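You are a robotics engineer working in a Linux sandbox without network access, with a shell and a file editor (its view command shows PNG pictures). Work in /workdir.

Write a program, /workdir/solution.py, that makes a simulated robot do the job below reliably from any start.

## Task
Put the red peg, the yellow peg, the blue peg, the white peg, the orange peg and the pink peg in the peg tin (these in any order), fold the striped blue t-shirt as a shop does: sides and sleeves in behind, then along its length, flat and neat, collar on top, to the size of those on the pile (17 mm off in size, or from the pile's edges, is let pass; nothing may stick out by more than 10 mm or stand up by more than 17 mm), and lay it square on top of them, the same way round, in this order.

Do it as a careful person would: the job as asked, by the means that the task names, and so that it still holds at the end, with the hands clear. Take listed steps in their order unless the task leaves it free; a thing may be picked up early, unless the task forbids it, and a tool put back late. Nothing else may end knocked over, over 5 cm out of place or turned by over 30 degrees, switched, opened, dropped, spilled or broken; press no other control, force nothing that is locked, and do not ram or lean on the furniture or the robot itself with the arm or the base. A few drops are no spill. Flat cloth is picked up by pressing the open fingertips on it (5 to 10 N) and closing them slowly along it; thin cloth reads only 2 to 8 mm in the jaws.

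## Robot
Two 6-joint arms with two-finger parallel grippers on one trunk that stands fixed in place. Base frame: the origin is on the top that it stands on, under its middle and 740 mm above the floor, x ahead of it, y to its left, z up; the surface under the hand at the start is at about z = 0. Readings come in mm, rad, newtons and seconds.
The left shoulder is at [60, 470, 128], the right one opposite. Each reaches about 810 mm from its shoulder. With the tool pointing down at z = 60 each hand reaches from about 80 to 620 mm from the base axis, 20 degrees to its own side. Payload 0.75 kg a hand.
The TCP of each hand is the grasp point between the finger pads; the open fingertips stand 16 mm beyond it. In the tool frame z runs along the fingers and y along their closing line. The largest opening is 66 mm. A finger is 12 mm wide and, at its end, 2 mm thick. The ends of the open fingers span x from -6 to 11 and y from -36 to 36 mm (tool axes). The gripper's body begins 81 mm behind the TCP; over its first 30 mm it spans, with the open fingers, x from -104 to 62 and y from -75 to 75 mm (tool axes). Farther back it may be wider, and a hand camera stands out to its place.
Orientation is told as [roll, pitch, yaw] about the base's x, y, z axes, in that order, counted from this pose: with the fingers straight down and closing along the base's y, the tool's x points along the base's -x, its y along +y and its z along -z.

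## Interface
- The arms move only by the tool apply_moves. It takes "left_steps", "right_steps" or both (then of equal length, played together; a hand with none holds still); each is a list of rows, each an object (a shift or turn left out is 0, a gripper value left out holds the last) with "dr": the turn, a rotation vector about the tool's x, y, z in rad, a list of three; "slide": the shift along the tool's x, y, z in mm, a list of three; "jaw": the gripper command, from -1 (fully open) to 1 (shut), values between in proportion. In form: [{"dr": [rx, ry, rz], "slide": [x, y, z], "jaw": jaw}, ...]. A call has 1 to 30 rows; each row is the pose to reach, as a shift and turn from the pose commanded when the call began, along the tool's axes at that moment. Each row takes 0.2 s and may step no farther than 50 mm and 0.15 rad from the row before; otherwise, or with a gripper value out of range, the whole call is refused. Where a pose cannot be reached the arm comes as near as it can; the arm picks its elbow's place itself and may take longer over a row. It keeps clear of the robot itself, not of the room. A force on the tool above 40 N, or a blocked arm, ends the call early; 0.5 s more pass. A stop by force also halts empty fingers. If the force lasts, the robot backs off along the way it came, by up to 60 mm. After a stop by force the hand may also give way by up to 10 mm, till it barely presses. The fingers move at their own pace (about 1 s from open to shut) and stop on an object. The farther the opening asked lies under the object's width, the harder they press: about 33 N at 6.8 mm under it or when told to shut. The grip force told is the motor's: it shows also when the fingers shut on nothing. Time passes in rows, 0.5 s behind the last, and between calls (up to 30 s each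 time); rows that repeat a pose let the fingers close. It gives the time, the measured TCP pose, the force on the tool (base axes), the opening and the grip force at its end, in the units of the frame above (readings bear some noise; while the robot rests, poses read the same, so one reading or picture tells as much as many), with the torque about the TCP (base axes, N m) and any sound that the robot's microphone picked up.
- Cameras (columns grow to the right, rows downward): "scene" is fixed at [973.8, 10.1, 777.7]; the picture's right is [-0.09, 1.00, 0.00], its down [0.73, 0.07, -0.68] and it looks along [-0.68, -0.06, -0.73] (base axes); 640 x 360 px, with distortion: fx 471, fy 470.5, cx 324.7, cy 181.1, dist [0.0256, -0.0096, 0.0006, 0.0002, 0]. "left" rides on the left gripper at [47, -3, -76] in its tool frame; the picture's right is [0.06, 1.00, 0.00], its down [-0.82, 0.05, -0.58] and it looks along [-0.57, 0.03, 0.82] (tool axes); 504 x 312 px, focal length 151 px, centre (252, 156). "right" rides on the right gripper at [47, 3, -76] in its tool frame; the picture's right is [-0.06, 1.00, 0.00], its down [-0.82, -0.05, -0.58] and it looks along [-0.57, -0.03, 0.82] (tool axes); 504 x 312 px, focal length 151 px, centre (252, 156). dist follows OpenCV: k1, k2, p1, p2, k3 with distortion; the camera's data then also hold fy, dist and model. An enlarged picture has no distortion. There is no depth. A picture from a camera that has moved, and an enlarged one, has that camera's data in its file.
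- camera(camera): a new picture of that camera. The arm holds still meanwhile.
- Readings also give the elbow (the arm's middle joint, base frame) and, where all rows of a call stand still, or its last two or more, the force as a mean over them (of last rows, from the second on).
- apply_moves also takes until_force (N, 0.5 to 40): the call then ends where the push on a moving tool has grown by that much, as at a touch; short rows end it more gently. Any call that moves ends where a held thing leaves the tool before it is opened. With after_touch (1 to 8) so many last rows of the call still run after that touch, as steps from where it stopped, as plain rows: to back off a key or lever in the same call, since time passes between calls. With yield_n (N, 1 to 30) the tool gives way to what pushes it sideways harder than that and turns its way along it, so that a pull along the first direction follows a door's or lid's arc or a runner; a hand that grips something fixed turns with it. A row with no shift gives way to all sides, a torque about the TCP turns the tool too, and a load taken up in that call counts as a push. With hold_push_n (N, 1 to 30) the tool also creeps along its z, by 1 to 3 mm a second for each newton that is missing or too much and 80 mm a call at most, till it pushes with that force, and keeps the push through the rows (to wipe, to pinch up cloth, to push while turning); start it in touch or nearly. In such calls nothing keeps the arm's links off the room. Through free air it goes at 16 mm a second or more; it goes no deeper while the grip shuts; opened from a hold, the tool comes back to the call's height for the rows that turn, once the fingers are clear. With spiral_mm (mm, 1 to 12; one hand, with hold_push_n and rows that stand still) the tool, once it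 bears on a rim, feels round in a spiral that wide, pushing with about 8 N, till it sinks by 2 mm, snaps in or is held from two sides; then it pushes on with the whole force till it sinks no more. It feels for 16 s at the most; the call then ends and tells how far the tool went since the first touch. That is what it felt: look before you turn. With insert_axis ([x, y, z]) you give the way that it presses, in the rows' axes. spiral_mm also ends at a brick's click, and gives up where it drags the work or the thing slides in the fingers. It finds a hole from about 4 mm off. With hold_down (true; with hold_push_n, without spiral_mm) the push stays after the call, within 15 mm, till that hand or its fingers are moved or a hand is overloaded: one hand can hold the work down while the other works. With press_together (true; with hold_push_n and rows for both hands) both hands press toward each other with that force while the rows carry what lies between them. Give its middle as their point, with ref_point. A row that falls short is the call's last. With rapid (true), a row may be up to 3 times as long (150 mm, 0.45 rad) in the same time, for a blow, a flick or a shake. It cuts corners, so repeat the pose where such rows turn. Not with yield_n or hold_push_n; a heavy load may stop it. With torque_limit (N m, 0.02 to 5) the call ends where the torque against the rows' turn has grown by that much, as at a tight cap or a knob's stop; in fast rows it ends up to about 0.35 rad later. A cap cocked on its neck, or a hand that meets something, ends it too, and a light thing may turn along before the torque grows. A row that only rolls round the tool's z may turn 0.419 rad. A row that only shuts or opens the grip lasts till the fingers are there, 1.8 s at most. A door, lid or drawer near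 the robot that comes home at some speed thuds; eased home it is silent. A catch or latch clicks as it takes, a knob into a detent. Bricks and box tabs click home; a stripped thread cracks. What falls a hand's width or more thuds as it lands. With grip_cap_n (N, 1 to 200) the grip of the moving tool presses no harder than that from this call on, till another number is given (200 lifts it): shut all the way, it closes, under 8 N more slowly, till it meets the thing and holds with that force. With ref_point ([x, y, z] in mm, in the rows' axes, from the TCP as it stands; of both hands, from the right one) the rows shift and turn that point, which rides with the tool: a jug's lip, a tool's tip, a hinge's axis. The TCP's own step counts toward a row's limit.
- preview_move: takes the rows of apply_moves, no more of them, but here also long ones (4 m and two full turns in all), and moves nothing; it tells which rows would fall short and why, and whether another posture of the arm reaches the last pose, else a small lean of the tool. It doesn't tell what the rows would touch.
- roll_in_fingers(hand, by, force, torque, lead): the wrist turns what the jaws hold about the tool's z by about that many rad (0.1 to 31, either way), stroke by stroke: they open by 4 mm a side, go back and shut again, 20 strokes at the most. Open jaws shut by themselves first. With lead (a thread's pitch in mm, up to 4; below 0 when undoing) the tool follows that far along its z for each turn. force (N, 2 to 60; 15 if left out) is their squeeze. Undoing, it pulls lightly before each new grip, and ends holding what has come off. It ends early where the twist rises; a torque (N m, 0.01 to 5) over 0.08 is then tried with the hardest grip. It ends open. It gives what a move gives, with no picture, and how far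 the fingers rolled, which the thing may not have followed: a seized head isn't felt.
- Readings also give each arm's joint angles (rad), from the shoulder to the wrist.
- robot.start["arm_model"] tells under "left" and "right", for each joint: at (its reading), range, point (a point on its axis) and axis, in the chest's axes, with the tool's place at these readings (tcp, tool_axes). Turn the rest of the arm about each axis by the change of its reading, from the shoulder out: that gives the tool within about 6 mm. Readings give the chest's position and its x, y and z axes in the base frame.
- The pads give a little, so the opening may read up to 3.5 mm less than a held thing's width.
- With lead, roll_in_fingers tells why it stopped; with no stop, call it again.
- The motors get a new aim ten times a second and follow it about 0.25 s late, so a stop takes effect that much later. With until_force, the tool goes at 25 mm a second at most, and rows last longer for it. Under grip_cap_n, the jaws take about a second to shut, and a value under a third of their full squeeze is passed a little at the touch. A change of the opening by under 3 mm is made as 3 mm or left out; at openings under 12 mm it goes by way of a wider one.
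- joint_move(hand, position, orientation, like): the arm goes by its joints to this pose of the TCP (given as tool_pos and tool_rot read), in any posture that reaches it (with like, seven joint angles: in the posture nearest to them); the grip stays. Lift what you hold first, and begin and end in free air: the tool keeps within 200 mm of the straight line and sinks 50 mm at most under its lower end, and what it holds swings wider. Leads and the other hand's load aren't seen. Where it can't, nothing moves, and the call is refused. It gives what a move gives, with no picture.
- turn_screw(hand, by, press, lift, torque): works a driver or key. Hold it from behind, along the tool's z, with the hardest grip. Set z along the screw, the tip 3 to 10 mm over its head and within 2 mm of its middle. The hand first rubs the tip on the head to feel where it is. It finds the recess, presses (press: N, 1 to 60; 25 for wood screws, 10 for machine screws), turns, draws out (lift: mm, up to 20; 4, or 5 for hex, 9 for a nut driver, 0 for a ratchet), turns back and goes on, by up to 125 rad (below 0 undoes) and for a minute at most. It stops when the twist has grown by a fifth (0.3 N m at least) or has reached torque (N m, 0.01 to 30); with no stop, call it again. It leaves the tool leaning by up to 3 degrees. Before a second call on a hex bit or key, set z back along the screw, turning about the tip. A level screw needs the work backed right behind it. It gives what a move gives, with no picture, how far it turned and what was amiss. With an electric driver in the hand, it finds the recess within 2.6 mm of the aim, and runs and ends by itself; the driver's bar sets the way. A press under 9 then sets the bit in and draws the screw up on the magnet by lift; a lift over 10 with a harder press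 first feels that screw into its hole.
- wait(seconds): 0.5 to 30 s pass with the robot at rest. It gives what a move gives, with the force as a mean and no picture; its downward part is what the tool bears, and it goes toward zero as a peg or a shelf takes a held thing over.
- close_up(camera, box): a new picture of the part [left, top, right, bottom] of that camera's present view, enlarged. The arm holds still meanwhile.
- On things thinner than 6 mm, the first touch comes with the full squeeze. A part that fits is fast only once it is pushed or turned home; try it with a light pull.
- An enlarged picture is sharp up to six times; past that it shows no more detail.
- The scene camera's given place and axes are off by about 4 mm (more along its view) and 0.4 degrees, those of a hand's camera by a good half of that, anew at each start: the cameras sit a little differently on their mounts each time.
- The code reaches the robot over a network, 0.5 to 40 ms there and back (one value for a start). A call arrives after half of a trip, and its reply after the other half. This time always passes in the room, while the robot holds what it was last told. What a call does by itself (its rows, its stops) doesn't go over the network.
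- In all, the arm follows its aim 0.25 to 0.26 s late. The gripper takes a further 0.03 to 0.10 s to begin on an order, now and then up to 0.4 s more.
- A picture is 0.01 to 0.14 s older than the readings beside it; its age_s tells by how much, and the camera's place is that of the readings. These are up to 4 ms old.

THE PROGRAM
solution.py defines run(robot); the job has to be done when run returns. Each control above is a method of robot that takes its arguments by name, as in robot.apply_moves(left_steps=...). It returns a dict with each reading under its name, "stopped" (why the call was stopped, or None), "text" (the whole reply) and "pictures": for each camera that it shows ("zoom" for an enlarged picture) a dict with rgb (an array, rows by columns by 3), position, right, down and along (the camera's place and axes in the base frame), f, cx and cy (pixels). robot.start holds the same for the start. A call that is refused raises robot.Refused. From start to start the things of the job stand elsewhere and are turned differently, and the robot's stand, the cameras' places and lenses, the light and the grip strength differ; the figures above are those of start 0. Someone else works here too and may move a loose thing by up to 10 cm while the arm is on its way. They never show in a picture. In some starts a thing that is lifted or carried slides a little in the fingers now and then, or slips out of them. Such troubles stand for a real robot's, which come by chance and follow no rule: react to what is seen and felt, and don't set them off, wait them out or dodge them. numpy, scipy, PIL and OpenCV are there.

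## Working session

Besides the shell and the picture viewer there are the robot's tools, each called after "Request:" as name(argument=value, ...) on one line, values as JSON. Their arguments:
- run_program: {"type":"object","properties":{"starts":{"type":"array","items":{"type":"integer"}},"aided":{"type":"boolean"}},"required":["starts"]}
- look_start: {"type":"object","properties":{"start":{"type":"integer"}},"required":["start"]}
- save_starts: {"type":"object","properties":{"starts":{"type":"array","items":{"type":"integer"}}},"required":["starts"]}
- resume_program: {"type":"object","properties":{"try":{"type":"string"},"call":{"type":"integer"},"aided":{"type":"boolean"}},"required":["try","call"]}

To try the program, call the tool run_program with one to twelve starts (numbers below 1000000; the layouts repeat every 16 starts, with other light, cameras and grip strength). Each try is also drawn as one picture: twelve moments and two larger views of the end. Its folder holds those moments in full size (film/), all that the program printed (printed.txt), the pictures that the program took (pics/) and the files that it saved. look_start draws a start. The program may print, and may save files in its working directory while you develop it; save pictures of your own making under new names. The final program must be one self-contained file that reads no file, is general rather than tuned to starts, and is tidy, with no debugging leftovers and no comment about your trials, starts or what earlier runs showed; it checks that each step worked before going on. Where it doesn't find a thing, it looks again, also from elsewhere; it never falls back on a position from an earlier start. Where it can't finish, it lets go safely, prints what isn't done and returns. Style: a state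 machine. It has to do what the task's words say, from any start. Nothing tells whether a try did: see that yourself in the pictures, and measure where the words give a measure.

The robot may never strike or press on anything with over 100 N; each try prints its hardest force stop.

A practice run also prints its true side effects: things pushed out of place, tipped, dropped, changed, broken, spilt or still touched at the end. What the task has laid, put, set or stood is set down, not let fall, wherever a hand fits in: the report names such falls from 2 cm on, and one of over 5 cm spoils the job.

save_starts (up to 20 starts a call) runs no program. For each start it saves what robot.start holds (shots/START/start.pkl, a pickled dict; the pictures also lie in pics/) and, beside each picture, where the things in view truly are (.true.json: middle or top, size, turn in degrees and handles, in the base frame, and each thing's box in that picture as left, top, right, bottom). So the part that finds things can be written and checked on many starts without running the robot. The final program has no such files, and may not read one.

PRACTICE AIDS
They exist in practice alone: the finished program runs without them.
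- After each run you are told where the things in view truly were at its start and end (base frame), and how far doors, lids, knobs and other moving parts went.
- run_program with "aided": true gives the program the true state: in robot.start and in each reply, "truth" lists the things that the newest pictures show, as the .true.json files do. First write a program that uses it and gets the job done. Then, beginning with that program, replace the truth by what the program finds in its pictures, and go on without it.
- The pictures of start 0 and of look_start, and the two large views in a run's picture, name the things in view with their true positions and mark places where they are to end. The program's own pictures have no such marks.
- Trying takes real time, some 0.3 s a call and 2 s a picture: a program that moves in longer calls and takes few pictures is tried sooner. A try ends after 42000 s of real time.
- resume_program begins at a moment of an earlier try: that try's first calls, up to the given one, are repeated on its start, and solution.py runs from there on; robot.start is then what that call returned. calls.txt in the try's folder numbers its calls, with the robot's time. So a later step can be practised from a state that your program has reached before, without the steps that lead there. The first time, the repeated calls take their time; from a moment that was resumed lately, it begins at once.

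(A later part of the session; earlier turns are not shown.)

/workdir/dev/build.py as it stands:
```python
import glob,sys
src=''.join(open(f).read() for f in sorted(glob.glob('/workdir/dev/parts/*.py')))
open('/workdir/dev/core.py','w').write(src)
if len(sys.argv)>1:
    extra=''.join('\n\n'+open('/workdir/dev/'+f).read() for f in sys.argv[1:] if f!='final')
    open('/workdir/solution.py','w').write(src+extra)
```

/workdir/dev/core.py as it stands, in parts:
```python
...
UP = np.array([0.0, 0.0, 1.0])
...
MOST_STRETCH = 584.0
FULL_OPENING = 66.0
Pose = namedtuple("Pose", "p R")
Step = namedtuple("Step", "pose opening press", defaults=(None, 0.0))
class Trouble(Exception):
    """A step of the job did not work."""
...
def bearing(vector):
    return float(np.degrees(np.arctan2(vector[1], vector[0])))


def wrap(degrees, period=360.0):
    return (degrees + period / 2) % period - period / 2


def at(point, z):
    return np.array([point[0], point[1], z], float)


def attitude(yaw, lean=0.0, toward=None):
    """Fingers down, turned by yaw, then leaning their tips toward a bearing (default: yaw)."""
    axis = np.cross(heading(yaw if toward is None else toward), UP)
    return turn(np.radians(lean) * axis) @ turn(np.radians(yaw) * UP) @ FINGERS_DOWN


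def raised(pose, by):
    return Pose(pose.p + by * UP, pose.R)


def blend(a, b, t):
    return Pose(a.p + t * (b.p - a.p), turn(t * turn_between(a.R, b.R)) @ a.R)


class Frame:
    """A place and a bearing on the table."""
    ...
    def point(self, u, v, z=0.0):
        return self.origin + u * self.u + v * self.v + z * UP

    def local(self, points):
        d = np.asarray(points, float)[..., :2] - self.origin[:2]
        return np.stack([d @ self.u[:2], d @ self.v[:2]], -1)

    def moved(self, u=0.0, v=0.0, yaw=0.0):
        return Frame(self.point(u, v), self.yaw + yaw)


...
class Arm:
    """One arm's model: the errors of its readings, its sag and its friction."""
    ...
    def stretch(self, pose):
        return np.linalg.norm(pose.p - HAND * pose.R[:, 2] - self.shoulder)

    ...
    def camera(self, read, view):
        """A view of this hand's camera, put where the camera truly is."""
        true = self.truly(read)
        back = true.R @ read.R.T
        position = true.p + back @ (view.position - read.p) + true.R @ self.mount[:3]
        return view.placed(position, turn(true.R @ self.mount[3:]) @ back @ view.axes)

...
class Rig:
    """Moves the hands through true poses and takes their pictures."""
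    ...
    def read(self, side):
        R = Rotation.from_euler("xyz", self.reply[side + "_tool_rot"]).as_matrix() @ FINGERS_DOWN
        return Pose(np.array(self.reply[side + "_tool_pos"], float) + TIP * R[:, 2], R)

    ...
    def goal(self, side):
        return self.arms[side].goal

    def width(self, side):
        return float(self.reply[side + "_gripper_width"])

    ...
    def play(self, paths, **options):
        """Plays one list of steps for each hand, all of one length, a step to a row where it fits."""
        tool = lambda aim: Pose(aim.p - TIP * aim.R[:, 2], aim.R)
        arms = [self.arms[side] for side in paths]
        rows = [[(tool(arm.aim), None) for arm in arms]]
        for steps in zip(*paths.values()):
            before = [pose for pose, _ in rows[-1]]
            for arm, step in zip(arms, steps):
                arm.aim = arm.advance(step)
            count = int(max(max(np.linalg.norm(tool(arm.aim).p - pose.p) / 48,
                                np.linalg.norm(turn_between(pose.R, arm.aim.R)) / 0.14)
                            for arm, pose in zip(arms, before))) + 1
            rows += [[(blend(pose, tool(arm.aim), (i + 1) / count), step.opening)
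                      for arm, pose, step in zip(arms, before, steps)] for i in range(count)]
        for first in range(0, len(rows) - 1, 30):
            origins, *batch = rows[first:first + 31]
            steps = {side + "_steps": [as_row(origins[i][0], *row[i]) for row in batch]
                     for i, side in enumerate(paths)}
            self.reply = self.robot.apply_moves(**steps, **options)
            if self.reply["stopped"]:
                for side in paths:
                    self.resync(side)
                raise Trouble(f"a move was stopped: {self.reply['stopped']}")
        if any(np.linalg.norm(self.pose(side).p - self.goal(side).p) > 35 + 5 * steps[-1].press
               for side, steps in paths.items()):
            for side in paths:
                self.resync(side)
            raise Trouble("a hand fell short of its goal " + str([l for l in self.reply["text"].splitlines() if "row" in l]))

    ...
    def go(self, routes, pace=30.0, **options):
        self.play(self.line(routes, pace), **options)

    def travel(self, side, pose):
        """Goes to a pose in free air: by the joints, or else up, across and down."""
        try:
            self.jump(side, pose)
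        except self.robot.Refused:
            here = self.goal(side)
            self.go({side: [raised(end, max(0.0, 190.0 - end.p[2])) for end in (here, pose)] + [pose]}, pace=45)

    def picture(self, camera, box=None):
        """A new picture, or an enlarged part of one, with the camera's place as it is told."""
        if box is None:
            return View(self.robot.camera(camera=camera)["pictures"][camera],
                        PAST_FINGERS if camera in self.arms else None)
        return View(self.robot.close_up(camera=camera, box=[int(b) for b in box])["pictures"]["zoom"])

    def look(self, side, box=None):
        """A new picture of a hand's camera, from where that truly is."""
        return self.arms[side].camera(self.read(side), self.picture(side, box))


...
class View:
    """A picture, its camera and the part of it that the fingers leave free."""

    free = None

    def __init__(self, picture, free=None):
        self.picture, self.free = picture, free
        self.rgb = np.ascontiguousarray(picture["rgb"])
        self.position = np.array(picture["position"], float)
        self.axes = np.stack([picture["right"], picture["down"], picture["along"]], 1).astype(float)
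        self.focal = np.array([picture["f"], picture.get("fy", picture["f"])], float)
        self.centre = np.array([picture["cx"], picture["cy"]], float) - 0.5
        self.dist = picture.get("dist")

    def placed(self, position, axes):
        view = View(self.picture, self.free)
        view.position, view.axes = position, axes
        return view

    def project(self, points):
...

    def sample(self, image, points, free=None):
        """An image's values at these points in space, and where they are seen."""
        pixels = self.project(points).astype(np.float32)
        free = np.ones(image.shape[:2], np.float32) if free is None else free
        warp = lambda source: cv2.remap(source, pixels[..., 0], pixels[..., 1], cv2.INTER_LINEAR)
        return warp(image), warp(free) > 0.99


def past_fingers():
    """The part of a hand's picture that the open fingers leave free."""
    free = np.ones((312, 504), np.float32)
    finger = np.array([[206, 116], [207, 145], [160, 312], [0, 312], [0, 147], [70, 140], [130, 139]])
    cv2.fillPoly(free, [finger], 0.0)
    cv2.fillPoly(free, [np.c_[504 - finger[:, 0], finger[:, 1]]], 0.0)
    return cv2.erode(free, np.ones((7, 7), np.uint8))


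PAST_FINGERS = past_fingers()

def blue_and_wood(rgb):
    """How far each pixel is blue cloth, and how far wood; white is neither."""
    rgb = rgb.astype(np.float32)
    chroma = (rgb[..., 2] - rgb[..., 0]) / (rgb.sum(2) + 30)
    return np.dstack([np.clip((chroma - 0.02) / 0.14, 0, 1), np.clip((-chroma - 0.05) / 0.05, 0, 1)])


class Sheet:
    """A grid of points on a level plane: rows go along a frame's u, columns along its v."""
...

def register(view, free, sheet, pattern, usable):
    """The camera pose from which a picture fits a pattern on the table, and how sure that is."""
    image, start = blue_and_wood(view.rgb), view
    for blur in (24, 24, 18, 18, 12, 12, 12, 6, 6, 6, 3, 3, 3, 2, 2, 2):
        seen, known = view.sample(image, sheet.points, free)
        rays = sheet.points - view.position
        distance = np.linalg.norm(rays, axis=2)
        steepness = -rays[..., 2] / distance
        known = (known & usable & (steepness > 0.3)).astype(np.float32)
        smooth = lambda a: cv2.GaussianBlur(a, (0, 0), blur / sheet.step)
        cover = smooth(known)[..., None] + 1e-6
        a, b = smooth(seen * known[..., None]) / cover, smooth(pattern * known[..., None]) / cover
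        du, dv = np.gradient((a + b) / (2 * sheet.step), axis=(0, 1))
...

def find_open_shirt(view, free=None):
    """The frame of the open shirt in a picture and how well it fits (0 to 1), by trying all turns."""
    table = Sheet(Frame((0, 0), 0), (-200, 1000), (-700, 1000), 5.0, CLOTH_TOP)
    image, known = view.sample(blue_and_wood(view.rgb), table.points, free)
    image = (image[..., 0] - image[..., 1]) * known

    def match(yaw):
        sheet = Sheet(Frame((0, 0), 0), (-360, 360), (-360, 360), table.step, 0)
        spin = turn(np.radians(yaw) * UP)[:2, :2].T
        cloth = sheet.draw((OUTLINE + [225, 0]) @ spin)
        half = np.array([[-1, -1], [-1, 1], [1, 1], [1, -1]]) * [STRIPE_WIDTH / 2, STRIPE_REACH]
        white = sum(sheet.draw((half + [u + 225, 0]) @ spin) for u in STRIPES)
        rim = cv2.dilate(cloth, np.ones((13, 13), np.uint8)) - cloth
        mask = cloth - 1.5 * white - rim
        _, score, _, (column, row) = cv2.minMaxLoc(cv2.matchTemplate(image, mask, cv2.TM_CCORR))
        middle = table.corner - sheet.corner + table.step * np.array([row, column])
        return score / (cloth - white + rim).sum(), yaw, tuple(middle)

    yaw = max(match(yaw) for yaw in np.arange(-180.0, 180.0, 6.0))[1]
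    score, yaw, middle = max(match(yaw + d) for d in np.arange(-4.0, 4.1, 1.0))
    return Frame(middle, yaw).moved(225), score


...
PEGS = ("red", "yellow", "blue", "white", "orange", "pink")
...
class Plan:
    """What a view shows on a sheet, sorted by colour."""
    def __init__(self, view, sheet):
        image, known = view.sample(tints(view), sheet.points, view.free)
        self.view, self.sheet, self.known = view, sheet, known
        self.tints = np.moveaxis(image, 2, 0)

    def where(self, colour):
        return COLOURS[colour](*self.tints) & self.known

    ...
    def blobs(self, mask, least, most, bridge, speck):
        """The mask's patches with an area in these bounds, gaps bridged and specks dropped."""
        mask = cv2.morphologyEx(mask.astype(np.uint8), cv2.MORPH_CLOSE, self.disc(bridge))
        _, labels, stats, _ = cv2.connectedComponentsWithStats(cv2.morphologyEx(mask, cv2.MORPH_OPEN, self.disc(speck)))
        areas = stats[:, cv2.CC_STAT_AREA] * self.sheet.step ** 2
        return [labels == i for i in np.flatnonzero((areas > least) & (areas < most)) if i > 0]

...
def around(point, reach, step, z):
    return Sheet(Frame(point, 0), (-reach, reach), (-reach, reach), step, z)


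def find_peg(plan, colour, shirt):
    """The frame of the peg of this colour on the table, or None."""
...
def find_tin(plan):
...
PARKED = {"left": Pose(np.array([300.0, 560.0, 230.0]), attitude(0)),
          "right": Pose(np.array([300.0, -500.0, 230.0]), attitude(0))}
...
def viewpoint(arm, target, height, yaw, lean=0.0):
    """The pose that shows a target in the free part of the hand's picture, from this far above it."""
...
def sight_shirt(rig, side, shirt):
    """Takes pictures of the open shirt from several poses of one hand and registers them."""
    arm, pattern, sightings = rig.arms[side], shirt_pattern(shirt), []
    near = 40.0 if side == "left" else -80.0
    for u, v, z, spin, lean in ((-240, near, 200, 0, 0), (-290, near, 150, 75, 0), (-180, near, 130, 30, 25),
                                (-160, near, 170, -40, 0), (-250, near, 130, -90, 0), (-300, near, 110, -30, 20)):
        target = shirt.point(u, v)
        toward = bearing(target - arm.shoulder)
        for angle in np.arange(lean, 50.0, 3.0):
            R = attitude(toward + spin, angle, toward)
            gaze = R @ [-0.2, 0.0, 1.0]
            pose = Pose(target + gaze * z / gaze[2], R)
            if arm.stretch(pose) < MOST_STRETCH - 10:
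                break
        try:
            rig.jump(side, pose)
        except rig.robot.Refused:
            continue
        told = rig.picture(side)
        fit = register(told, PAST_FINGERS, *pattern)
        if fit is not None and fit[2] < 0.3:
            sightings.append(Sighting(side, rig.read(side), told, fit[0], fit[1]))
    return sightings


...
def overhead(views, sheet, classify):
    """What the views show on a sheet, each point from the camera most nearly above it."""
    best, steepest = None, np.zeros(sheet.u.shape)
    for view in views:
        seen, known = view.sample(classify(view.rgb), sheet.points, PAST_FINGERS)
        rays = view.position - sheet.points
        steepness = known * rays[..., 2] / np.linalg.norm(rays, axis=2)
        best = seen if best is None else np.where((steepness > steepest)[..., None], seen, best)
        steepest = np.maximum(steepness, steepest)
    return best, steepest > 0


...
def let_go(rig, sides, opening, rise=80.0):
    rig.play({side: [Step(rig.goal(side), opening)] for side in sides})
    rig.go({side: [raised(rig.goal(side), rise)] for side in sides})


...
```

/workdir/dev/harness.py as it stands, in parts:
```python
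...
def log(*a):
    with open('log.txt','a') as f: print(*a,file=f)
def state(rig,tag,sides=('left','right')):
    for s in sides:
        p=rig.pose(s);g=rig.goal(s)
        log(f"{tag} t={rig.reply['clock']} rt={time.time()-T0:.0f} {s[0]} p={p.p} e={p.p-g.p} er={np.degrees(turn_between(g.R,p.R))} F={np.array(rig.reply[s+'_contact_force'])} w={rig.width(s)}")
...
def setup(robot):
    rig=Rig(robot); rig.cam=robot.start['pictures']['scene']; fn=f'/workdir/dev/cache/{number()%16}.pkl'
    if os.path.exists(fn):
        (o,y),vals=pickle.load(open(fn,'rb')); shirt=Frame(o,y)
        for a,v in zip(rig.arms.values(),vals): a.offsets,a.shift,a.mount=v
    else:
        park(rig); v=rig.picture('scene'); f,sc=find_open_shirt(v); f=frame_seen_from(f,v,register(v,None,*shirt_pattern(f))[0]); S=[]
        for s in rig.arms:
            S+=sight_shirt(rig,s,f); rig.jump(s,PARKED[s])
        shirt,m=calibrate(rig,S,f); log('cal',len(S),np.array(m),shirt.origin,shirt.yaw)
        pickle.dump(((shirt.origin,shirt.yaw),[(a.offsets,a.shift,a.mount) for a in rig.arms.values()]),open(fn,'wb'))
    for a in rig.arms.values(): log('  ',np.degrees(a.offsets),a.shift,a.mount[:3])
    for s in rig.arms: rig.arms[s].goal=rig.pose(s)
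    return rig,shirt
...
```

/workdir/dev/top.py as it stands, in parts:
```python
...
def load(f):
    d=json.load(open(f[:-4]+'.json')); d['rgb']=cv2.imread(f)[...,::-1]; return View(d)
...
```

```bash
cd /workdir/dev; cat > parts/52_pegs.py <<'E'


# ---------------------------------------------------------------- handling pegs

PEG_HEIGHT, TIN_FLOOR, CARRY_HEIGHT = 17.0, 4.0, 85.0
PEG_WIDTHS = (7.0, 24.0)        # what the jaws read on a peg
# Places in the tin (u, v, layer): four pegs across its floor, two crosswise on top of them.
SLOTS = ((-42, 0, 0), (42, 0, 0), (-14, 0, 0), (14, 0, 0), (0, -20, 1), (0, 20, 1))

Grasp = namedtuple("Grasp", "pose yaw lean")


def outward(arm, frame, turned=0.0):
    """The frame, turned by an angle and then by half a turn if that points it away from the shoulder."""
    away = bearing(frame.origin - arm.shoulder)
    return Frame(frame.origin, away + wrap(frame.yaw + turned - away, 180.0))


def tip_height(lean, roll=0.0):
    return 4.0 + 10.0 * np.sin(np.radians(abs(lean))) + 18.0 * np.sin(np.radians(abs(roll)))


def plan_grasp(arm, peg):
    """The most upright grasp within reach that closes across the peg's middle."""
    options = sorted(((spin / 11) ** 2 + (lean / 24) ** 2 + (roll / 5) ** 2, spin, lean, roll)
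                     for spin in np.arange(-40.0, 41.0, 4.0) for lean in np.arange(-45.0, 46.0, 3.0)
                     for roll in np.arange(-12.0, 13.0, 2.0))
    for _, spin, lean, roll in options:
        yaw = outward(arm, peg).yaw + spin
        pose = Pose(peg.point(0, 0, tip_height(lean, roll)),
                    attitude(yaw, np.hypot(lean, roll), yaw + bearing((lean, roll))))
        if arm.stretch(pose) <= MOST_STRETCH:
            return Grasp(pose, yaw, lean)
    raise Trouble("a peg lies out of reach")


def over(grasp, by):
    way = UP - grasp.pose.R[:, 2]
    return Pose(grasp.pose.p + by * way / np.linalg.norm(way), grasp.pose.R)


def come_down(rig, side, pose, clearance):
    """Lowers a hand onto a pose, correcting on the way for how far it trails its command."""
    rig.go({side: [raised(pose, clearance)] * 3}, pace=22)
    error = raised(pose, clearance).p - rig.pose(side).p
    rig.arms[side].trim[:3] += 0.8 * np.clip(error, -8, 8)
    rig.go({side: [pose] * 2}, pace=10)


def holds_peg(rig, side):
    return PEG_WIDTHS[0] < rig.width(side) < PEG_WIDTHS[1]


def held_offset(rig, side, view, grasp, colour):
    """How far the held peg's middle lies beyond the fingertips, judged by its near end."""
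    hand = rig.pose(side)
    level = Pose(tip_height(grasp.lean) * UP, attitude(0, grasp.lean))
    back = level.R @ hand.R.T
    as_if_laid = view.placed(level.p + back @ (view.position - hand.p), back @ view.axes)
    plan = Plan(as_if_laid, Sheet(Frame((0, 0), 0), (-70, 0), (-14, 14), 1.0, 4.0))
    rows = np.flatnonzero(plan.where(colour).sum(1) >= 3)
    return float(plan.sheet.u[rows[0], 0]) + 40.0 if len(rows) > 8 else 0.0


def set_down_pose(arm, tin, slot, grasp, offset):
    u, v, layer = slot
    way = outward(arm, Frame(tin.point(u, v), tin.yaw), 0.0 if layer else 90.0)
    lean = np.clip(grasp.lean, -36.0, 36.0)
    height = TIN_FLOOR + layer * PEG_HEIGHT + tip_height(lean) + 1.5
    return Pose(way.point(-offset, 0, height), attitude(way.yaw, lean))
E
python3 build.py; python3 - <<'E'
import json,glob,numpy as np,time
from core import *
A=Arm('right'); t0=time.time()
for n in range(16):
    tj=json.load(open(glob.glob(f'/workdir/shots/{n}/pics/*scene.true.json')[0]))
    T=tj if isinstance(tj,list) else next(v for v in tj.values() if isinstance(v,list))
    out=[]
    for t in T:
        if t['name']=='peg':
            f=Frame(t['centre'],t['yaw']); g=plan_grasp(A,f); roll=np.degrees(np.arcsin(g.pose.R[2,1]))
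            out.append(f"y{g.yaw:.0f} s{wrap(g.yaw-f.yaw,180):.0f} L{g.lean:.0f} r{roll:.0f}")
    print(n,' | '.join(out))
print(time.time()-t0)
E
```

```text
0 y35 s0 L0 r0 | y104 s-8 L33 r-4 | y73 s0 L0 r0 | y79 s0 L0 r0 | y80 s0 L0 r0 | y75 s0 L0 r0
1 y44 s0 L0 r0 | y67 s0 L6 r-0 | y96 s-0 L0 r0 | y99 s0 L0 r0 | y61 s0 L0 r0 | y84 s0 L0 r0
2 y81 s-0 L0 r0 | y94 s0 L12 r0 | y63 s0 L9 r0 | y75 s0 L0 r0 | y92 s0 L0 r0 | y91 s0 L0 r0
3 y104 s0 L0 r0 | y79 s0 L21 r-2 | y86 s0 L0 r0 | y103 s0 L15 r-0 | y89 s0 L0 r0 | y80 s0 L3 r0
4 y71 s0 L0 r0 | y64 s0 L12 r-0 | y99 s0 L0 r0 | y89 s-4 L24 r-2 | y71 s0 L0 r0 | y93 s0 L6 r0
5 y88 s0 L6 r0 | y89 s-12 L42 r-2 | y79 s0 L15 r-0 | y90 s0 L0 r0 | y91 s0 L0 r0 | y-37 s0 L0 r0
6 y90 s0 L0 r0 | y78 s0 L15 r-2 | y81 s0 L0 r0 | y99 s0 L0 r0 | y94 s0 L0 r0 | y110 s0 L0 r0
7 y77 s-0 L6 r-0 | y93 s-4 L27 r-2 | y84 s0 L0 r0 | y93 s0 L0 r0 | y97 s0 L0 r0 | y109 s-0 L0 r0
8 y84 s0 L0 r0 | y10 s0 L15 r0 | y73 s-0 L0 r0 | y101 s0 L0 r0 | y100 s0 L0 r0 | y62 s0 L0 r0
9 y91 s-4 L21 r-4 | y83 s-12 L33 r-2 | y-74 s0 L0 r0 | y106 s0 L0 r0 | y106 s0 L0 r0 | y81 s0 L0 r0
10 y87 s0 L0 r0 | y94 s-4 L36 r-2 | y81 s0 L0 r0 | y88 s0 L0 r0 | y75 s0 L0 r0 | y68 s0 L0 r0
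11 y87 s0 L0 r0 | y79 s0 L12 r-0 | y81 s0 L0 r0 | y97 s-0 L0 r0 | y93 s0 L0 r0 | y69 s0 L0 r0
12 y97 s0 L0 r0 | y88 s0 L0 r0 | y120 s-0 L0 r0 | y-60 s0 L0 r0 | y67 s0 L0 r0 | y101 s0 L0 r0
13 y79 s0 L0 r0 | y67 s0 L15 r0 | y84 s0 L0 r0 | y66 s-4 L36 r-0 | y64 s0 L0 r0 | y92 s0 L3 r0
14 y96 s0 L0 r0 | y75 s0 L12 r0 | y89 s0 L0 r0 | y81 s-4 L12 r0 | y72 s0 L0 r0 | y87 s0 L9 r-0
15 y51 s0 L0 r0 | y86 s-4 L12 r-0 | y74 s0 L0 r0 | y88 s0 L12 r-0 | y-52 s0 L0 r0 | y98 s-0 L0 r0
2.542537212371826
```

```bash
cd /workdir/dev; python3 - <<'E'
s=open('parts/30_view.py').read()
a=s.index('def past_fingers'); b=s.index('def blue_and_wood')
s=s[:a]+'''def past_fingers(opening):
    """The part of a hand's picture that the fingers leave free."""
    free = np.ones((312, 504), np.float32)
    finger = np.array([[206, 116], [207, 145], [160, 312], [0, 312], [0, 147], [70, 140], [130, 139]])
    finger[:, 0] += (np.array([0.7, 0.7, 1.7, 0, 0, 0.7, 0.7]) * (FULL_OPENING - opening)).astype(int)
    cv2.fillPoly(free, [finger], 0.0)
    cv2.fillPoly(free, [np.c_[504 - finger[:, 0], finger[:, 1]]], 0.0)
    return cv2.erode(free, np.ones((7, 7), np.uint8))


'''+s[b:]
s=s.replace('''    free = None

    def __init__(self, picture, free=None):''','''    def __init__(self, picture, free=None):''')
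s=s.replace('''    def sample(self, image, points, free=None):''','''    def sample(self, image, points):''').replace("if free is None else free\n","if self.free is None else self.free\n")
s=s.replace("def register(view, free, sheet","def register(view, sheet").replace("view.sample(image, sheet.points, free)","view.sample(image, sheet.points)")
open('parts/30_view.py','w').write(s)
def sub(f,*pairs):
    s=open(f).read()
    for a,b in pairs:
        assert a in s,(f,a); s=s.replace(a,b)
    open(f,'w').write(s)
sub('parts/40_shirt.py',("def find_open_shirt(view, free=None)","def find_open_shirt(view)"),("table.points, free)","table.points)"))
sub('parts/45_things.py',("sheet.points, view.free)","sheet.points)"))
sub('parts/50_survey.py',("register(told, PAST_FINGERS, *pattern)","register(told, *pattern)"))
sub('parts/60_strip.py',("sheet.points, PAST_FINGERS)","sheet.points)"))
sub('parts/20_arm.py',("PAST_FINGERS if camera in self.arms else None","past_fingers(self.width(camera)) if camera in self.arms else None"),
 ('''"a hand fell short of its goal " + str([l for l in self.reply["text"].splitlines() if "row" in l]))''','''"a hand fell short of its goal")'''))
sub('parts/52_pegs.py',("np.arange(-45.0, 46.0, 3.0)","np.arange(-30.0, 46.0, 3.0)"))
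sub('harness.py',("register(v,None,","register(v,"),("from core import *","from core import *\nPAST_FINGERS=past_fingers(66)"))
sub('data.py',("from core import *","from core import *\nPAST_FINGERS=past_fingers(66)"))
E
cat > parts/80_job.py <<'E'


# ---------------------------------------------------------------- the job

PEG_AREA = ((90.0, 760.0), (-560.0, 160.0))
PEG_LOOKOUTS = ((470, -330), (450, -150), (260, -230), (400, 0), (250, -60))


class Job:
    """Each state does one step, checks it and gives the next state."""

    def __init__(self, robot):
        self.rig = Rig(robot)
        self.right, self.left = self.rig.arms["right"], self.rig.arms["left"]
        self.shirt = self.tin = self.colour = self.grasp = None
        self.lying, self.stowed = {}, []

    def park(self, *sides):
        for side in sides:
            self.rig.travel(side, PARKED[side])

    # ------------------------------------------------------------ pegs

    def peg_views(self):
        """Pictures of the right hand's part of the table, each taken only when it is asked for."""
        self.park("right")
        whole = self.rig.picture("scene")
        corners = whole.project([[x, y, 0] for x in PEG_AREA[0] for y in (-460.0, 30.0)])
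        box = np.r_[np.maximum(corners.min(0), 0), np.minimum(corners.max(0), whole.rgb.shape[1::-1])]
        if (box[2:] - box[:2] > 40).all():
            yield self.rig.picture("scene", box)
        yield whole
        for target in PEG_LOOKOUTS:
            self.rig.travel("right", viewpoint(self.right, at(target, 0), 330, 80))
            yield self.rig.look("right")

    def in_tin(self, frame):
        return self.tin is not None and (np.abs(self.tin.local(frame.origin)) < (95, 75)).all()

    def find_pegs(self):
        self.lying = {}
        for view in self.peg_views():
            plan = Plan(view, Sheet(Frame((0, 0), 0), *PEG_AREA, 1.5, 9.0))
            self.tin = self.tin or find_tin(Plan(view, Sheet(Frame((0, 0), 0), *PEG_AREA, 2.0, 30.0)))
            for colour in set(PEGS) - set(self.stowed) - set(self.lying):
                peg = find_peg(plan, colour, self.shirt)
                if peg is not None and not self.in_tin(peg):
                    self.lying[colour] = peg
            if self.tin and len(self.lying) + len(self.stowed) == len(PEGS):
                break
        if self.tin is None:
            raise Trouble("the tin was not found")
        return self.pick_peg if self.lying else self.count_pegs

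    def pick_peg(self):
        rig = self.rig
        self.colour = min(self.lying, key=lambda colour: np.linalg.norm(self.lying[colour].origin - self.right.shoulder))
        peg = self.lying.pop(self.colour)
        for _ in range(4):
            hover = over(plan_grasp(self.right, peg), 80)
            rig.travel("right", raised(hover, 30))
            rig.go({"right": [Step(hover, 42.0), hover]})
            guess, peg = peg, find_peg(Plan(rig.look("right"), around(peg.origin, 160, 1.0, 9.0)), self.colour, self.shirt)
            if peg is None or self.in_tin(peg):
                raise Trouble(f"the {self.colour} peg is not where it was seen")
            if np.linalg.norm(peg.origin - guess.origin) < 30 and abs(wrap(peg.yaw - guess.yaw, 180)) < 20:
                break
        self.grasp = plan_grasp(self.right, peg)
        come_down(rig, "right", self.grasp.pose, 28)
        rig.play({"right": [Step(self.grasp.pose, 0.0)]})
        rig.go({"right": [raised(self.grasp.pose, 12), at_height(self.grasp.pose, CARRY_HEIGHT)]}, pace=25)
        if not holds_peg(rig, "right"):
            raise Trouble(f"the {self.colour} peg was not caught")
        return self.stow_peg

    def sight_tin(self):
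        """Looks at the tin from just over it, and from higher up if it has gone from there."""
        for height in (125.0, 200.0, 125.0, 260.0, 125.0):
            way = outward(self.right, self.tin, 90)
            self.rig.go({"right": [Pose(way.point(-8, 0, height), attitude(way.yaw))] * 3}, pace=40)
            view = self.rig.look("right")
            tin = find_tin(Plan(view, around(self.tin.origin, 280, 2.0, 30.0)))
            if tin is not None:
                guess, self.tin = self.tin, tin.moved(yaw=180 * round(wrap(self.tin.yaw - tin.yaw) / 180))
                if np.linalg.norm(tin.origin - guess.origin) < 35 and height < 150:
                    return view
        raise Trouble("the tin is not where it was seen")

    def stow_peg(self):
        rig = self.rig
        offset = held_offset(rig, "right", self.sight_tin(), self.grasp, self.colour)
        pose = set_down_pose(self.right, self.tin, SLOTS[len(self.stowed) % len(SLOTS)], self.grasp, offset)
        rig.go({"right": [at_height(pose, CARRY_HEIGHT)]})
        come_down(rig, "right", pose, 65 - pose.p[2])
        if not holds_peg(rig, "right"):
            raise Trouble(f"the {self.colour} peg was lost on the way")
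        let_go(rig, ["right"], 28.0, 120 - pose.p[2])
        self.stowed.append(self.colour)
        return self.pick_peg if self.lying else self.count_pegs

    def count_pegs(self):
        way = outward(self.right, self.tin, 90)
        self.rig.travel("right", viewpoint(self.right, way.point(0, 0, 20), 230, way.yaw))
        view = self.rig.look("right")
        self.tin = find_tin(Plan(view, around(self.tin.origin, 280, 2.0, 30.0))) or self.tin
        plan = Plan(view, Sheet(self.tin, (-74, 74), (-54, 54), 1.0, 22.0))
        self.stowed = [colour for colour in PEGS if plan.blobs(plan.where(colour), 60, np.inf, 5.0, 3.0)]
        if len(self.stowed) < len(PEGS):
            raise Trouble("not seen in the tin: " + ", ".join(sorted(set(PEGS) - set(self.stowed))))
        return None
E
python3 - <<'E'
s=open('/workdir/dev/parts/10_head.py').read()
s=s.replace('''def blend(a''','''def at_height(pose, z):
    return Pose(at(pose.p, z), pose.R)


def blend(a''')
open('/workdir/dev/parts/10_head.py','w').write(s)
E
python3 build.py
cat >> harness.py <<'E'
def record(rig):
    """logs every picture as a pickled view, with the truth"""
    n=[0]; pic=rig.picture
    def picture(cam,box=None):
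        v=pic(cam,box); w=rig.arms[cam].camera(rig.read(cam),v) if cam in rig.arms else v
        n[0]+=1; pickle.dump((w,cam,box,rig.pose(cam) if cam in rig.arms else None),open(f'v{n[0]:03d}.view','wb')); log('   view',n[0],cam,box); return v
    rig.picture=picture
def F(f): return f and f'({f.origin[0]:.0f},{f.origin[1]:.0f},{f.yaw:.0f})'
E
cat > ../solution.py <<'E'
import sys; sys.path.insert(0,'/workdir/dev')
from harness import *
import core
def tap(name,show=repr):
    f=getattr(core,name)
    def g(*a,**k):
        r=f(*a,**k); log('   ',name,show(r)); return r
    setattr(core,name,g)
tap('find_peg',F); tap('find_tin',F); tap('held_offset')
cd=core.come_down
def come_down(rig,side,pose,c): cd(rig,side,pose,c); state(rig,'    down',[side])
core.come_down=come_down
@guarded
def run(robot):
    job=Job(robot); rig,job.shirt=setup(robot); job.rig=rig; job.right,job.left=rig.arms['right'],rig.arms['left']; record(rig)
    job.park('left'); st=job.find_pegs; bad=0
    while st and bad<4:
        log(st.__name__,rig.reply['clock'])
        try: st=st(); log('    ->',job.colour,rig.width('right'),job.grasp and job.grasp.lean)
        except Trouble as t:
            log('TROUBLE',t); bad+=1; rig.go({'right':[Step(at_height(rig.goal('right'),130),42)]}); st=job.find_pegs
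    log('end',rig.reply['clock'],job.stowed); print(job.stowed,bad)
E
cd /workdir/dev; python3 dry.py 0; cat /tmp/tmp*_start0/log.txt | tail -20; rm -rf /tmp/tmp*_start*
```

```text
[] 4
0 ok 57 calls 56 s 16 pics /tmp/tmp3aw3_50n_start0
    down t=39.6 rt=2 r p=[ 409.2 -290.5    2.7] e=[-1.1 -0.6 -1.3] er=[-0.6  0.9 -0.2] F=[0 0 0] w=42.0
TROUBLE the blue peg was not caught
find_pegs 42.5
   view 13 scene None
   view 14 scene [ 36.  124.7 364.3 360. ]
    find_peg (495,-276,81)
    find_peg (506,-14,-74)
    find_peg (328,-168,75)
    find_peg (566,-247,35)
    find_peg (385,-124,79)
    find_peg (384,-301,73)
    -> blue 42.0 0.0
pick_peg 44.5
   view 15 right None
    find_peg (412,-291,76)
   view 16 right None
    find_peg (410,-290,73)
    down t=53.1 rt=2 r p=[ 409.2 -290.5    2.7] e=[-1.1 -0.6 -1.3] er=[-0.6  0.9 -0.2] F=[0 0 0] w=42.0
TROUBLE the blue peg was not caught
end 56.0 []
```

Request:
run_program(starts=[0,1,2,5,9,10,13,15], aided=true)

```text
start 0: the program ran to its end; ended at 140 s after 137 calls; force stops 0; side effects: wl peg1 was dropped, not set down; wl peg3 was dropped, not set down; wl peg5 was dropped, not set down; peg was let fall 11 cm into its place; peg was let fall 11 cm into its place; peg was let fall 10 cm into its place; picture: runs/017_start0/film.png
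truly, at the start (base frame, mm): peg middle [577.0, -238.0, 8.0], turned -145.0 degrees; tin top [216.0, -165.0, 4.0], turned 92.0 degrees; peg middle [515.0, -13.0, 8.0], turned -68.0 degrees; peg middle [398.0, -289.0, 8.0], turned 73.0 degrees; peg middle [399.0, -114.0, 8.0], turned 79.0 degrees; peg middle [506.0, -268.0, 8.0], turned -100.0 degrees; peg middle [341.0, -158.0, 8.0], turned 75.0 degrees; striped blue t-shirt middle [334.0, 200.0, 2.0], its own corners (two of the hem, then the upper outer ends) [[565.0, 33.0, 2.0], [566.0, 366.0, 2.0], [219.0, 452.0, 3.0], [219.0, -52.0, 3.0]], the middle of its top edge [131.0, 200.0, 2.0], 100% lying open; peg tin middle [216.0, -165.0, 25.0], turned 92.0 degrees
truly, at the end (base frame, mm): peg middle [157.0, -157.0, 12.0], turned -75.0 degrees; tin top [210.0, -166.0, 4.0], turned 92.0 degrees; peg middle [515.0, -13.0, 8.0], turned -68.0 degrees; peg middle [223.0, -172.0, 12.0], turned 84.0 degrees; peg middle [251.0, -164.0, 12.0], turned 92.0 degrees; peg middle [184.0, -166.0, 12.0], turned -73.0 degrees; peg middle [139.0, -170.0, 12.0], turned 101.0 degrees; striped blue t-shirt middle [334.0, 200.0, 2.0], its own corners (two of the hem, then the upper outer ends) [[565.0, 33.0, 2.0], [566.0, 366.0, 2.0], [219.0, 452.0, 3.0], [219.0, -52.0, 3.0]], the middle of its top edge [131.0, 200.0, 2.0], 100% lying open; peg tin middle [210.0, -166.0, 25.0], turned 92.0 degrees; folded cream t-shirt middle [391.0, 589.0, 31.0], turned 83.0 degrees; folded red t-shirt middle [381.0, 593.0, 10.0], turned 80.0 degrees
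['pink', 'white'] 4

start 1: the program ran to its end; ended at 112 s after 115 calls; force stops 0; side effects: wl peg5 was dropped, not set down; wl peg3 was dropped, not set down; wl peg4 was dropped, not set down; wl peg6 was dropped, not set down; peg was let fall 11 cm into its place; peg was let fall 12 cm into its place; picture: runs/017_start1/film.png
truly, at the start (base frame, mm): peg middle [572.0, -274.0, 8.0], turned -136.0 degrees; tin top [210.0, -227.0, 4.0], turned 117.0 degrees; peg middle [491.0, -62.0, 8.0], turned -113.0 degrees; peg middle [496.0, -305.0, 8.0], turned 96.0 degrees; peg middle [402.0, -191.0, 8.0], turned 99.0 degrees; peg middle [364.0, -312.0, 8.0], turned -119.0 degrees; peg middle [467.0, -206.0, 8.0], turned 84.0 degrees; striped blue t-shirt middle [313.0, 146.0, 2.0], its own corners (two of the hem, then the upper outer ends) [[542.0, -24.0, 2.0], [547.0, 309.0, 2.0], [202.0, 400.0, 3.0], [195.0, -105.0, 3.0]], the middle of its top edge [110.0, 149.0, 2.0], 100% lying open; peg tin middle [210.0, -227.0, 25.0], turned 117.0 degrees
truly, at the end (base frame, mm): peg middle [572.0, -274.0, 8.0], turned -136.0 degrees; tin top [210.0, -227.0, 4.0], turned 117.0 degrees; peg middle [491.0, -62.0, 8.0], turned -113.0 degrees; peg middle [222.0, -227.0, 12.0], turned 120.0 degrees; peg middle [244.0, -211.0, 12.0], turned 120.0 degrees; peg middle [162.0, -246.0, 12.0], turned -102.0 degrees; peg middle [205.0, -245.0, 12.0], turned 118.0 degrees; striped blue t-shirt middle [313.0, 146.0, 2.0], its own corners (two of the hem, then the upper outer ends) [[542.0, -24.0, 2.0], [547.0, 309.0, 2.0], [202.0, 400.0, 3.0], [195.0, -105.0, 3.0]], the middle of its top edge [110.0, 149.0, 2.0], 100% lying open; peg tin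 middle [210.0, -227.0, 25.0], turned 117.0 degrees; folded red t-shirt middle [310.0, 581.0, 10.0], turned 117.0 degrees
[] 4

start 2: the program ran to its end; ended at 38 s after 43 calls; force stops 0; side effects: wl peg5 was dropped, not set down; peg was let fall 11 cm into its place; picture: runs/017_start2/film.png
truly, at the start (base frame, mm): peg middle [560.0, -265.0, 8.0], turned 81.0 degrees; tin top [279.0, -174.0, 4.0], turned 126.0 degrees; peg middle [465.0, -18.0, 8.0], turned -86.0 degrees; peg middle [567.0, -147.0, 8.0], turned 63.0 degrees; peg middle [502.0, -179.0, 8.0], turned 75.0 degrees; peg middle [431.0, -256.0, 8.0], turned -88.0 degrees; peg middle [439.0, -115.0, 8.0], turned 91.0 degrees; striped blue t-shirt middle [334.0, 200.0, 2.0], its own corners (two of the hem, then the upper outer ends) [[565.0, 33.0, 2.0], [566.0, 366.0, 2.0], [219.0, 452.0, 3.0], [219.0, -52.0, 3.0]], the middle of its top edge [131.0, 200.0, 2.0], 100% lying open; peg tin middle [279.0, -174.0, 25.0], turned 126.0 degrees
truly, at the end (base frame, mm): peg middle [560.0, -265.0, 8.0], turned 81.0 degrees; tin top [279.0, -174.0, 4.0], turned 126.0 degrees; peg middle [465.0, -18.0, 8.0], turned -86.0 degrees; peg middle [567.0, -147.0, 8.0], turned 63.0 degrees; peg middle [502.0, -179.0, 8.0], turned 75.0 degrees; peg middle [282.0, -182.0, 12.0], turned -54.0 degrees; peg middle [439.0, -115.0, 8.0], turned 91.0 degrees; striped blue t-shirt middle [334.0, 200.0, 2.0], its own corners (two of the hem, then the upper outer ends) [[565.0, 33.0, 2.0], [566.0, 366.0, 2.0], [219.0, 452.0, 3.0], [219.0, -52.0, 3.0]], the middle of its top edge [131.0, 200.0, 2.0], 100% lying open; folded cream t-shirt middle [396.0, 592.0, 31.0], turned 109.0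 degrees; folded red t-shirt middle [388.0, 582.0, 10.0], turned 106.0 degrees; peg tin middle [279.0, -174.0, 25.0], turned 126.0 degrees
[] 4

start 5: the program ran to its end; ended at 102 s after 105 calls; force stops 0; side effects: wl peg5 was dropped, not set down; wl peg4 was dropped, not set down; wl peg6 was dropped, not set down; peg was let fall 10 cm into its place; peg was let fall 11 cm into its place; peg was let fall 12 cm into its place; picture: runs/017_start5/film.png
truly, at the start (base frame, mm): peg middle [620.0, -318.0, 8.0], turned 88.0 degrees; tin top [282.0, -254.0, 4.0], turned 125.0 degrees; peg middle [591.0, -67.0, 8.0], turned -79.0 degrees; peg middle [612.0, -221.0, 8.0], turned 79.0 degrees; peg middle [546.0, -176.0, 8.0], turned 90.0 degrees; peg middle [430.0, -209.0, 8.0], turned -89.0 degrees; peg middle [462.0, -67.0, 8.0], turned 143.0 degrees; striped blue t-shirt middle [384.0, 150.0, 2.0], its own corners (two of the hem, then the upper outer ends) [[615.0, -17.0, 2.0], [616.0, 316.0, 2.0], [269.0, 402.0, 3.0], [269.0, -102.0, 3.0]], the middle of its top edge [181.0, 150.0, 2.0], 100% lying open; peg tin middle [282.0, -254.0, 25.0], turned 125.0 degrees
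truly, at the end (base frame, mm): peg middle [620.0, -318.0, 8.0], turned 88.0 degrees; tin top [282.0, -254.0, 4.0], turned 125.0 degrees; peg middle [591.0, -67.0, 8.0], turned -79.0 degrees; peg middle [612.0, -221.0, 8.0], turned 79.0 degrees; peg middle [286.0, -261.0, 12.0], turned 125.0 degrees; peg middle [251.0, -285.0, 12.0], turned -59.0 degrees; peg middle [349.0, -231.0, 12.0], turned -62.0 degrees; striped blue t-shirt middle [384.0, 150.0, 2.0], its own corners (two of the hem, then the upper outer ends) [[615.0, -17.0, 2.0], [616.0, 316.0, 2.0], [269.0, 402.0, 3.0], [269.0, -102.0, 3.0]], the middle of its top edge [181.0, 150.0, 2.0], 100% lying open; peg tin middle [282.0, -254.0, 25.0], turned 125.0 degrees; folded cream t-shirt middle [351.0, 577.0, 31.0], turned 63.0 degrees; folded red t-shirt middle [343.0, 573.0, 10.0], turned 61.0 degrees
[] 4

start 9: the program ran to its end; ended at 118 s after 117 calls; force stops 0; side effects: wl peg6 was dropped, not set down; wl peg3 was dropped, not set down; wl peg5 was dropped, not set down; peg was let fall 8 cm into its place; peg was let fall 12 cm into its place; peg was let fall 12 cm into its place; picture: runs/017_start9/film.png
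truly, at the start (base frame, mm): peg middle [638.0, -274.0, 8.0], turned 95.0 degrees; tin top [250.0, -209.0, 4.0], turned 102.0 degrees; peg middle [586.0, -67.0, 8.0], turned -85.0 degrees; peg middle [581.0, -333.0, 8.0], turned 106.0 degrees; peg middle [572.0, -211.0, 8.0], turned 106.0 degrees; peg middle [397.0, -257.0, 8.0], turned -74.0 degrees; peg middle [428.0, -152.0, 8.0], turned 81.0 degrees; striped blue t-shirt middle [367.0, 137.0, 2.0], its own corners (two of the hem, then the upper outer ends) [[598.0, -26.0, 7.0], [598.0, 304.0, 2.0], [252.0, 389.0, 2.0], [253.0, -116.0, 3.0]], the middle of its top edge [164.0, 137.0, 2.0], 100% lying open; peg tin middle [250.0, -209.0, 25.0], turned 102.0 degrees
truly, at the end (base frame, mm): peg middle [638.0, -274.0, 8.0], turned 95.0 degrees; tin top [250.0, -209.0, 4.0], turned 102.0 degrees; peg middle [586.0, -67.0, 8.0], turned -85.0 degrees; peg middle [247.0, -230.0, 44.0], turned -121.0 degrees; peg middle [207.0, -214.0, 12.0], turned 101.0 degrees; peg middle [183.0, -246.0, 12.0], turned -78.0 degrees; peg middle [294.0, -213.0, 12.0], turned 82.0 degrees; striped blue t-shirt middle [367.0, 137.0, 2.0], its own corners (two of the hem, then the upper outer ends) [[598.0, -26.0, 7.0], [598.0, 304.0, 2.0], [252.0, 389.0, 2.0], [253.0, -116.0, 3.0]], the middle of its top edge [164.0, 137.0, 2.0], 100% lying open; folded cream t-shirt middle [419.0, 562.0, 31.0], turned 123.0 degrees; folded red t-shirt middle [414.0, 557.0, 10.0], turned 120.0 degrees; peg tin middle [250.0, -209.0, 25.0], turned 102.0 degrees
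['white'] 4

start 10: the program ran to its end; ended at 147 s after 136 calls; force stops 0; side effects: wl peg1 was dropped, not set down; wl peg3 was dropped, not set down; peg was let fall 10 cm into its place; peg was let fall 12 cm into its place; picture: runs/017_start10/film.png
truly, at the start (base frame, mm): peg middle [565.0, -211.0, 8.0], turned 87.0 degrees; tin top [200.0, -184.0, 4.0], turned 89.0 degrees; peg middle [546.0, -28.0, 8.0], turned 98.0 degrees; peg middle [505.0, -253.0, 8.0], turned 81.0 degrees; peg middle [525.0, -141.0, 8.0], turned 88.0 degrees; peg middle [338.0, -148.0, 8.0], turned -105.0 degrees; peg middle [446.0, -47.0, 8.0], turned 68.0 degrees; striped blue t-shirt middle [334.0, 200.0, 2.0], its own corners (two of the hem, then the upper outer ends) [[565.0, 33.0, 2.0], [566.0, 366.0, 2.0], [219.0, 452.0, 3.0], [219.0, -52.0, 3.0]], the middle of its top edge [131.0, 200.0, 2.0], 100% lying open; peg tin middle [200.0, -184.0, 25.0], turned 89.0 degrees
truly, at the end (base frame, mm): peg middle [269.0, -191.0, 12.0], turned 83.0 degrees; tin top [200.0, -184.0, 4.0], turned 89.0 degrees; peg middle [215.0, -184.0, 12.0], turned 91.0 degrees; peg middle [163.0, -188.0, 12.0], turned 67.0 degrees; peg middle [245.0, -180.0, 12.0], turned 89.0 degrees; peg middle [146.0, -181.0, 12.0], turned -107.0 degrees; peg middle [187.0, -183.0, 12.0], turned 78.0 degrees; striped blue t-shirt middle [334.0, 200.0, 2.0], its own corners (two of the hem, then the upper outer ends) [[565.0, 33.0, 2.0], [566.0, 366.0, 2.0], [219.0, 452.0, 3.0], [219.0, -52.0, 3.0]], the middle of its top edge [131.0, 200.0, 2.0], 100% lying open; peg tin middle [200.0, -184.0, 25.0], turned 89.0 degrees; folded cream t-shirt middle [408.0, 571.0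, 31.0], turned 98.0 degrees; folded red t-shirt middle [397.0, 560.0, 10.0], turned 96.0 degrees
['red', 'yellow', 'blue', 'white', 'orange', 'pink'] 2

start 13: the program ran to its end; ended at 107 s after 115 calls; force stops 0; side effects: wl peg3 was dropped, not set down; wl peg1 was dropped, not set down; wl peg5 was dropped, not set down; wl peg6 was dropped, not set down; peg was let fall 10 cm into its place; peg was let fall 12 cm into its place; picture: runs/017_start13/film.png
truly, at the start (base frame, mm): peg middle [611.0, -312.0, 8.0], turned 79.0 degrees; tin top [357.0, -237.0, 4.0], turned 78.0 degrees; peg middle [536.0, -67.0, 8.0], turned -113.0 degrees; peg middle [562.0, -327.0, 8.0], turned 84.0 degrees; peg middle [624.0, -85.0, 8.0], turned 70.0 degrees; peg middle [571.0, -206.0, 8.0], turned -116.0 degrees; peg middle [485.0, -77.0, 8.0], turned 92.0 degrees; striped blue t-shirt middle [407.0, 142.0, 2.0], its own corners (two of the hem, then the upper outer ends) [[642.0, -20.0, 2.0], [635.0, 313.0, 2.0], [288.0, 392.0, 2.0], [297.0, -113.0, 3.0]], the middle of its top edge [204.0, 138.0, 2.0], 100% lying open; peg tin middle [357.0, -237.0, 25.0], turned 78.0 degrees
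truly, at the end (base frame, mm): peg middle [317.0, -264.0, 12.0], turned -24.0 degrees; tin top [357.0, -237.0, 4.0], turned 78.0 degrees; peg middle [536.0, -67.0, 8.0], turned -113.0 degrees; peg middle [365.0, -252.0, 12.0], turned 101.0 degrees; peg middle [624.0, -85.0, 8.0], turned 70.0 degrees; peg middle [330.0, -181.0, 12.0], turned 167.0 degrees; peg middle [356.0, -247.0, 29.0], turned 81.0 degrees; striped blue t-shirt middle [407.0, 142.0, 2.0], its own corners (two of the hem, then the upper outer ends) [[642.0, -20.0, 2.0], [635.0, 313.0, 2.0], [288.0, 392.0, 2.0], [297.0, -113.0, 3.0]], the middle of its top edge [204.0, 138.0, 2.0], 100% lying open; peg tin middle [357.0, -237.0, 25.0], turned 78.0 degrees; folded cream t-shirt middle [423.0, 569.0, 31.0], turned 108.0 degrees; folded red t-shirt middle [414.0, 559.0, 10.0], turned 106.0 degrees
[] 4

start 15: the program ran to its end; ended at 106 s after 107 calls; force stops 0; side effects: wl peg5 was dropped, not set down; wl peg3 was dropped, not set down; wl peg6 was dropped, not set down; peg was let fall 10 cm into its place; peg was let fall 12 cm into its place; peg was let fall 11 cm into its place; picture: runs/017_start15/film.png
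truly, at the start (base frame, mm): peg middle [569.0, -291.0, 8.0], turned 51.0 degrees; tin top [174.0, -209.0, 4.0], turned 83.0 degrees; peg middle [570.0, -152.0, 8.0], turned -90.0 degrees; peg middle [395.0, -225.0, 8.0], turned 74.0 degrees; peg middle [516.0, -72.0, 8.0], turned 88.0 degrees; peg middle [406.0, -329.0, 8.0], turned -52.0 degrees; peg middle [465.0, -195.0, 8.0], turned 98.0 degrees; striped blue t-shirt middle [334.0, 150.0, 2.0], its own corners (two of the hem, then the upper outer ends) [[565.0, -17.0, 2.0], [566.0, 316.0, 2.0], [219.0, 402.0, 3.0], [219.0, -102.0, 3.0]], the middle of its top edge [131.0, 150.0, 2.0], 100% lying open; peg tin middle [174.0, -209.0, 25.0], turned 83.0 degrees
truly, at the end (base frame, mm): peg middle [569.0, -291.0, 8.0], turned 51.0 degrees; tin top [174.0, -209.0, 4.0], turned 83.0 degrees; peg middle [570.0, -152.0, 8.0], turned -90.0 degrees; peg middle [162.0, -168.0, 12.0], turned 15.0 degrees; peg middle [516.0, -72.0, 8.0], turned 88.0 degrees; peg middle [175.0, -224.0, 12.0], turned 44.0 degrees; peg middle [171.0, -189.0, 12.0], turned 29.0 degrees; striped blue t-shirt middle [334.0, 150.0, 2.0], its own corners (two of the hem, then the upper outer ends) [[565.0, -17.0, 2.0], [566.0, 316.0, 2.0], [219.0, 402.0, 3.0], [219.0, -102.0, 3.0]], the middle of its top edge [131.0, 150.0, 2.0], 100% lying open; peg tin middle [174.0, -209.0, 25.0], turned 83.0 degrees; folded cream t-shirt middle [307.0, 586.0, 31.0], turned 79.0 degrees; folded red t-shirt middle [298.0, 588.0, 10.0], turned 76.0 degrees
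[] 4
```

```bash
cd /workdir/runs; cat 017_start2/log.txt; cat 017_start2/calls.txt | cut -c1-220 | sed -n 1,30p; grep -h TROUBLE 017_*/log.txt | sort | uniq -c
```

```text
   [ 0.7 -0.5  0.3 -0.9  0.7  1.7] [-0.1  1.2  0.3] [ 4.3  0.4 -1.6]
   [-0.9 -0.1 -0.1  3.2 -0.7  0.8] [-0.6 -1.7 -1.6] [-0.5 -1.4  0.7]
find_pegs 2.2
   view 1 scene None
   view 2 scene [132.7 133.2 465.4 360. ]
    find_tin (274,-174,36)
    find_peg (497,-180,74)
    find_peg (556,-266,82)
    find_peg (427,-255,92)
    find_peg (458,-13,96)
    find_peg (561,-147,63)
    find_peg (434,-117,92)
    -> None 65.9 None
pick_peg 3.8
   view 3 right None
    find_peg (436,-253,93)
    down t=9.8 rt=41 r p=[ 435.8 -252.2    4.4] e=[0.3 0.6 0.4] er=[-0.5  0.3  0.1] F=[2.  1.9 3.2] w=41.9
    -> orange 14.2 0.0
stow_peg 12.3
   view 4 right None
    find_tin None
   view 5 right None
    find_tin (278,-171,37)
   view 6 right None
    find_tin None
   view 7 right None
    find_tin (280,-171,37)
   view 8 right None
    find_tin None
TROUBLE the tin is not where it was seen
find_pegs 22.2
   view 9 scene None
   view 10 scene [132.7 133.2 465.4 360. ]
    find_peg (497,-180,74)
    find_peg (556,-266,82)
    find_peg None
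    find_peg (459,-13,95)
    find_peg (561,-148,63)
    find_peg (434,-117,92)
    find_peg (365,-552,-0)
    -> orange 42.2 0.0
pick_peg 24.1
   view 11 right None
    find_peg None
TROUBLE the orange peg is not where it was seen
find_pegs 27.9
   view 12 scene None
   view 13 scene [132.7 133.2 465.4 360. ]
    find_peg (497,-180,75)
    find_peg (556,-266,82)
    find_peg None
    find_peg (458,-13,96)
    find_peg (561,-147,63)
    find_peg (434,-117,92)
    find_peg (369,-552,0)
    -> orange 42.2 0.0
pick_peg 29.1
   view 14 right None
    find_peg None
TROUBLE the orange peg is not where it was seen
find_pegs 32.8
   view 15 scene None
   view 16 scene [132.7 133.2 465.4 360. ]
    find_peg (497,-180,75)
    find_peg (556,-266,82)
    find_peg None
    find_peg (458,-13,96)
    find_peg (561,-148,63)
    find_peg (434,-117,91)
    find_peg (368,-552,180)
    -> orange 42.2 0.0
pick_peg 34.0
   view 17 right None
    find_peg None
TROUBLE the orange peg is not where it was seen
end 37.8 []
1 2.2 s joint_move
2 3.8 s joint_move
3 3.9 s camera
4 3.9 s close_up
5 5.9 s joint_move
6 6.8 s apply_moves
7 6.8 s camera
8 8.5 s apply_moves
9 9.8 s apply_moves
10 11.0 s apply_moves
11 12.3 s apply_moves
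12 14.5 s apply_moves
13 14.5 s camera
14 15.9 s apply_moves
15 16.0 s camera
16 17.6 s apply_moves
17 17.6 s camera
18 19.5 s apply_moves
19 19.5 s camera
20 21.3 s apply_moves
21 21.4 s camera
22 22.2 s apply_moves
23 24.1 s joint_move
24 24.1 s camera
25 24.1 s close_up
26 25.9 s joint_move
27 26.9 s apply_moves
28 26.9 s camera
29 27.9 s apply_moves
30 29.1 s joint_move
      1 TROUBLE the blue peg was not caught
      4 TROUBLE the orange peg is not where it was seen
      1 TROUBLE the red peg was not caught
     23 TROUBLE the tin is not where it was seen
      1 TROUBLE the white peg was not caught
```

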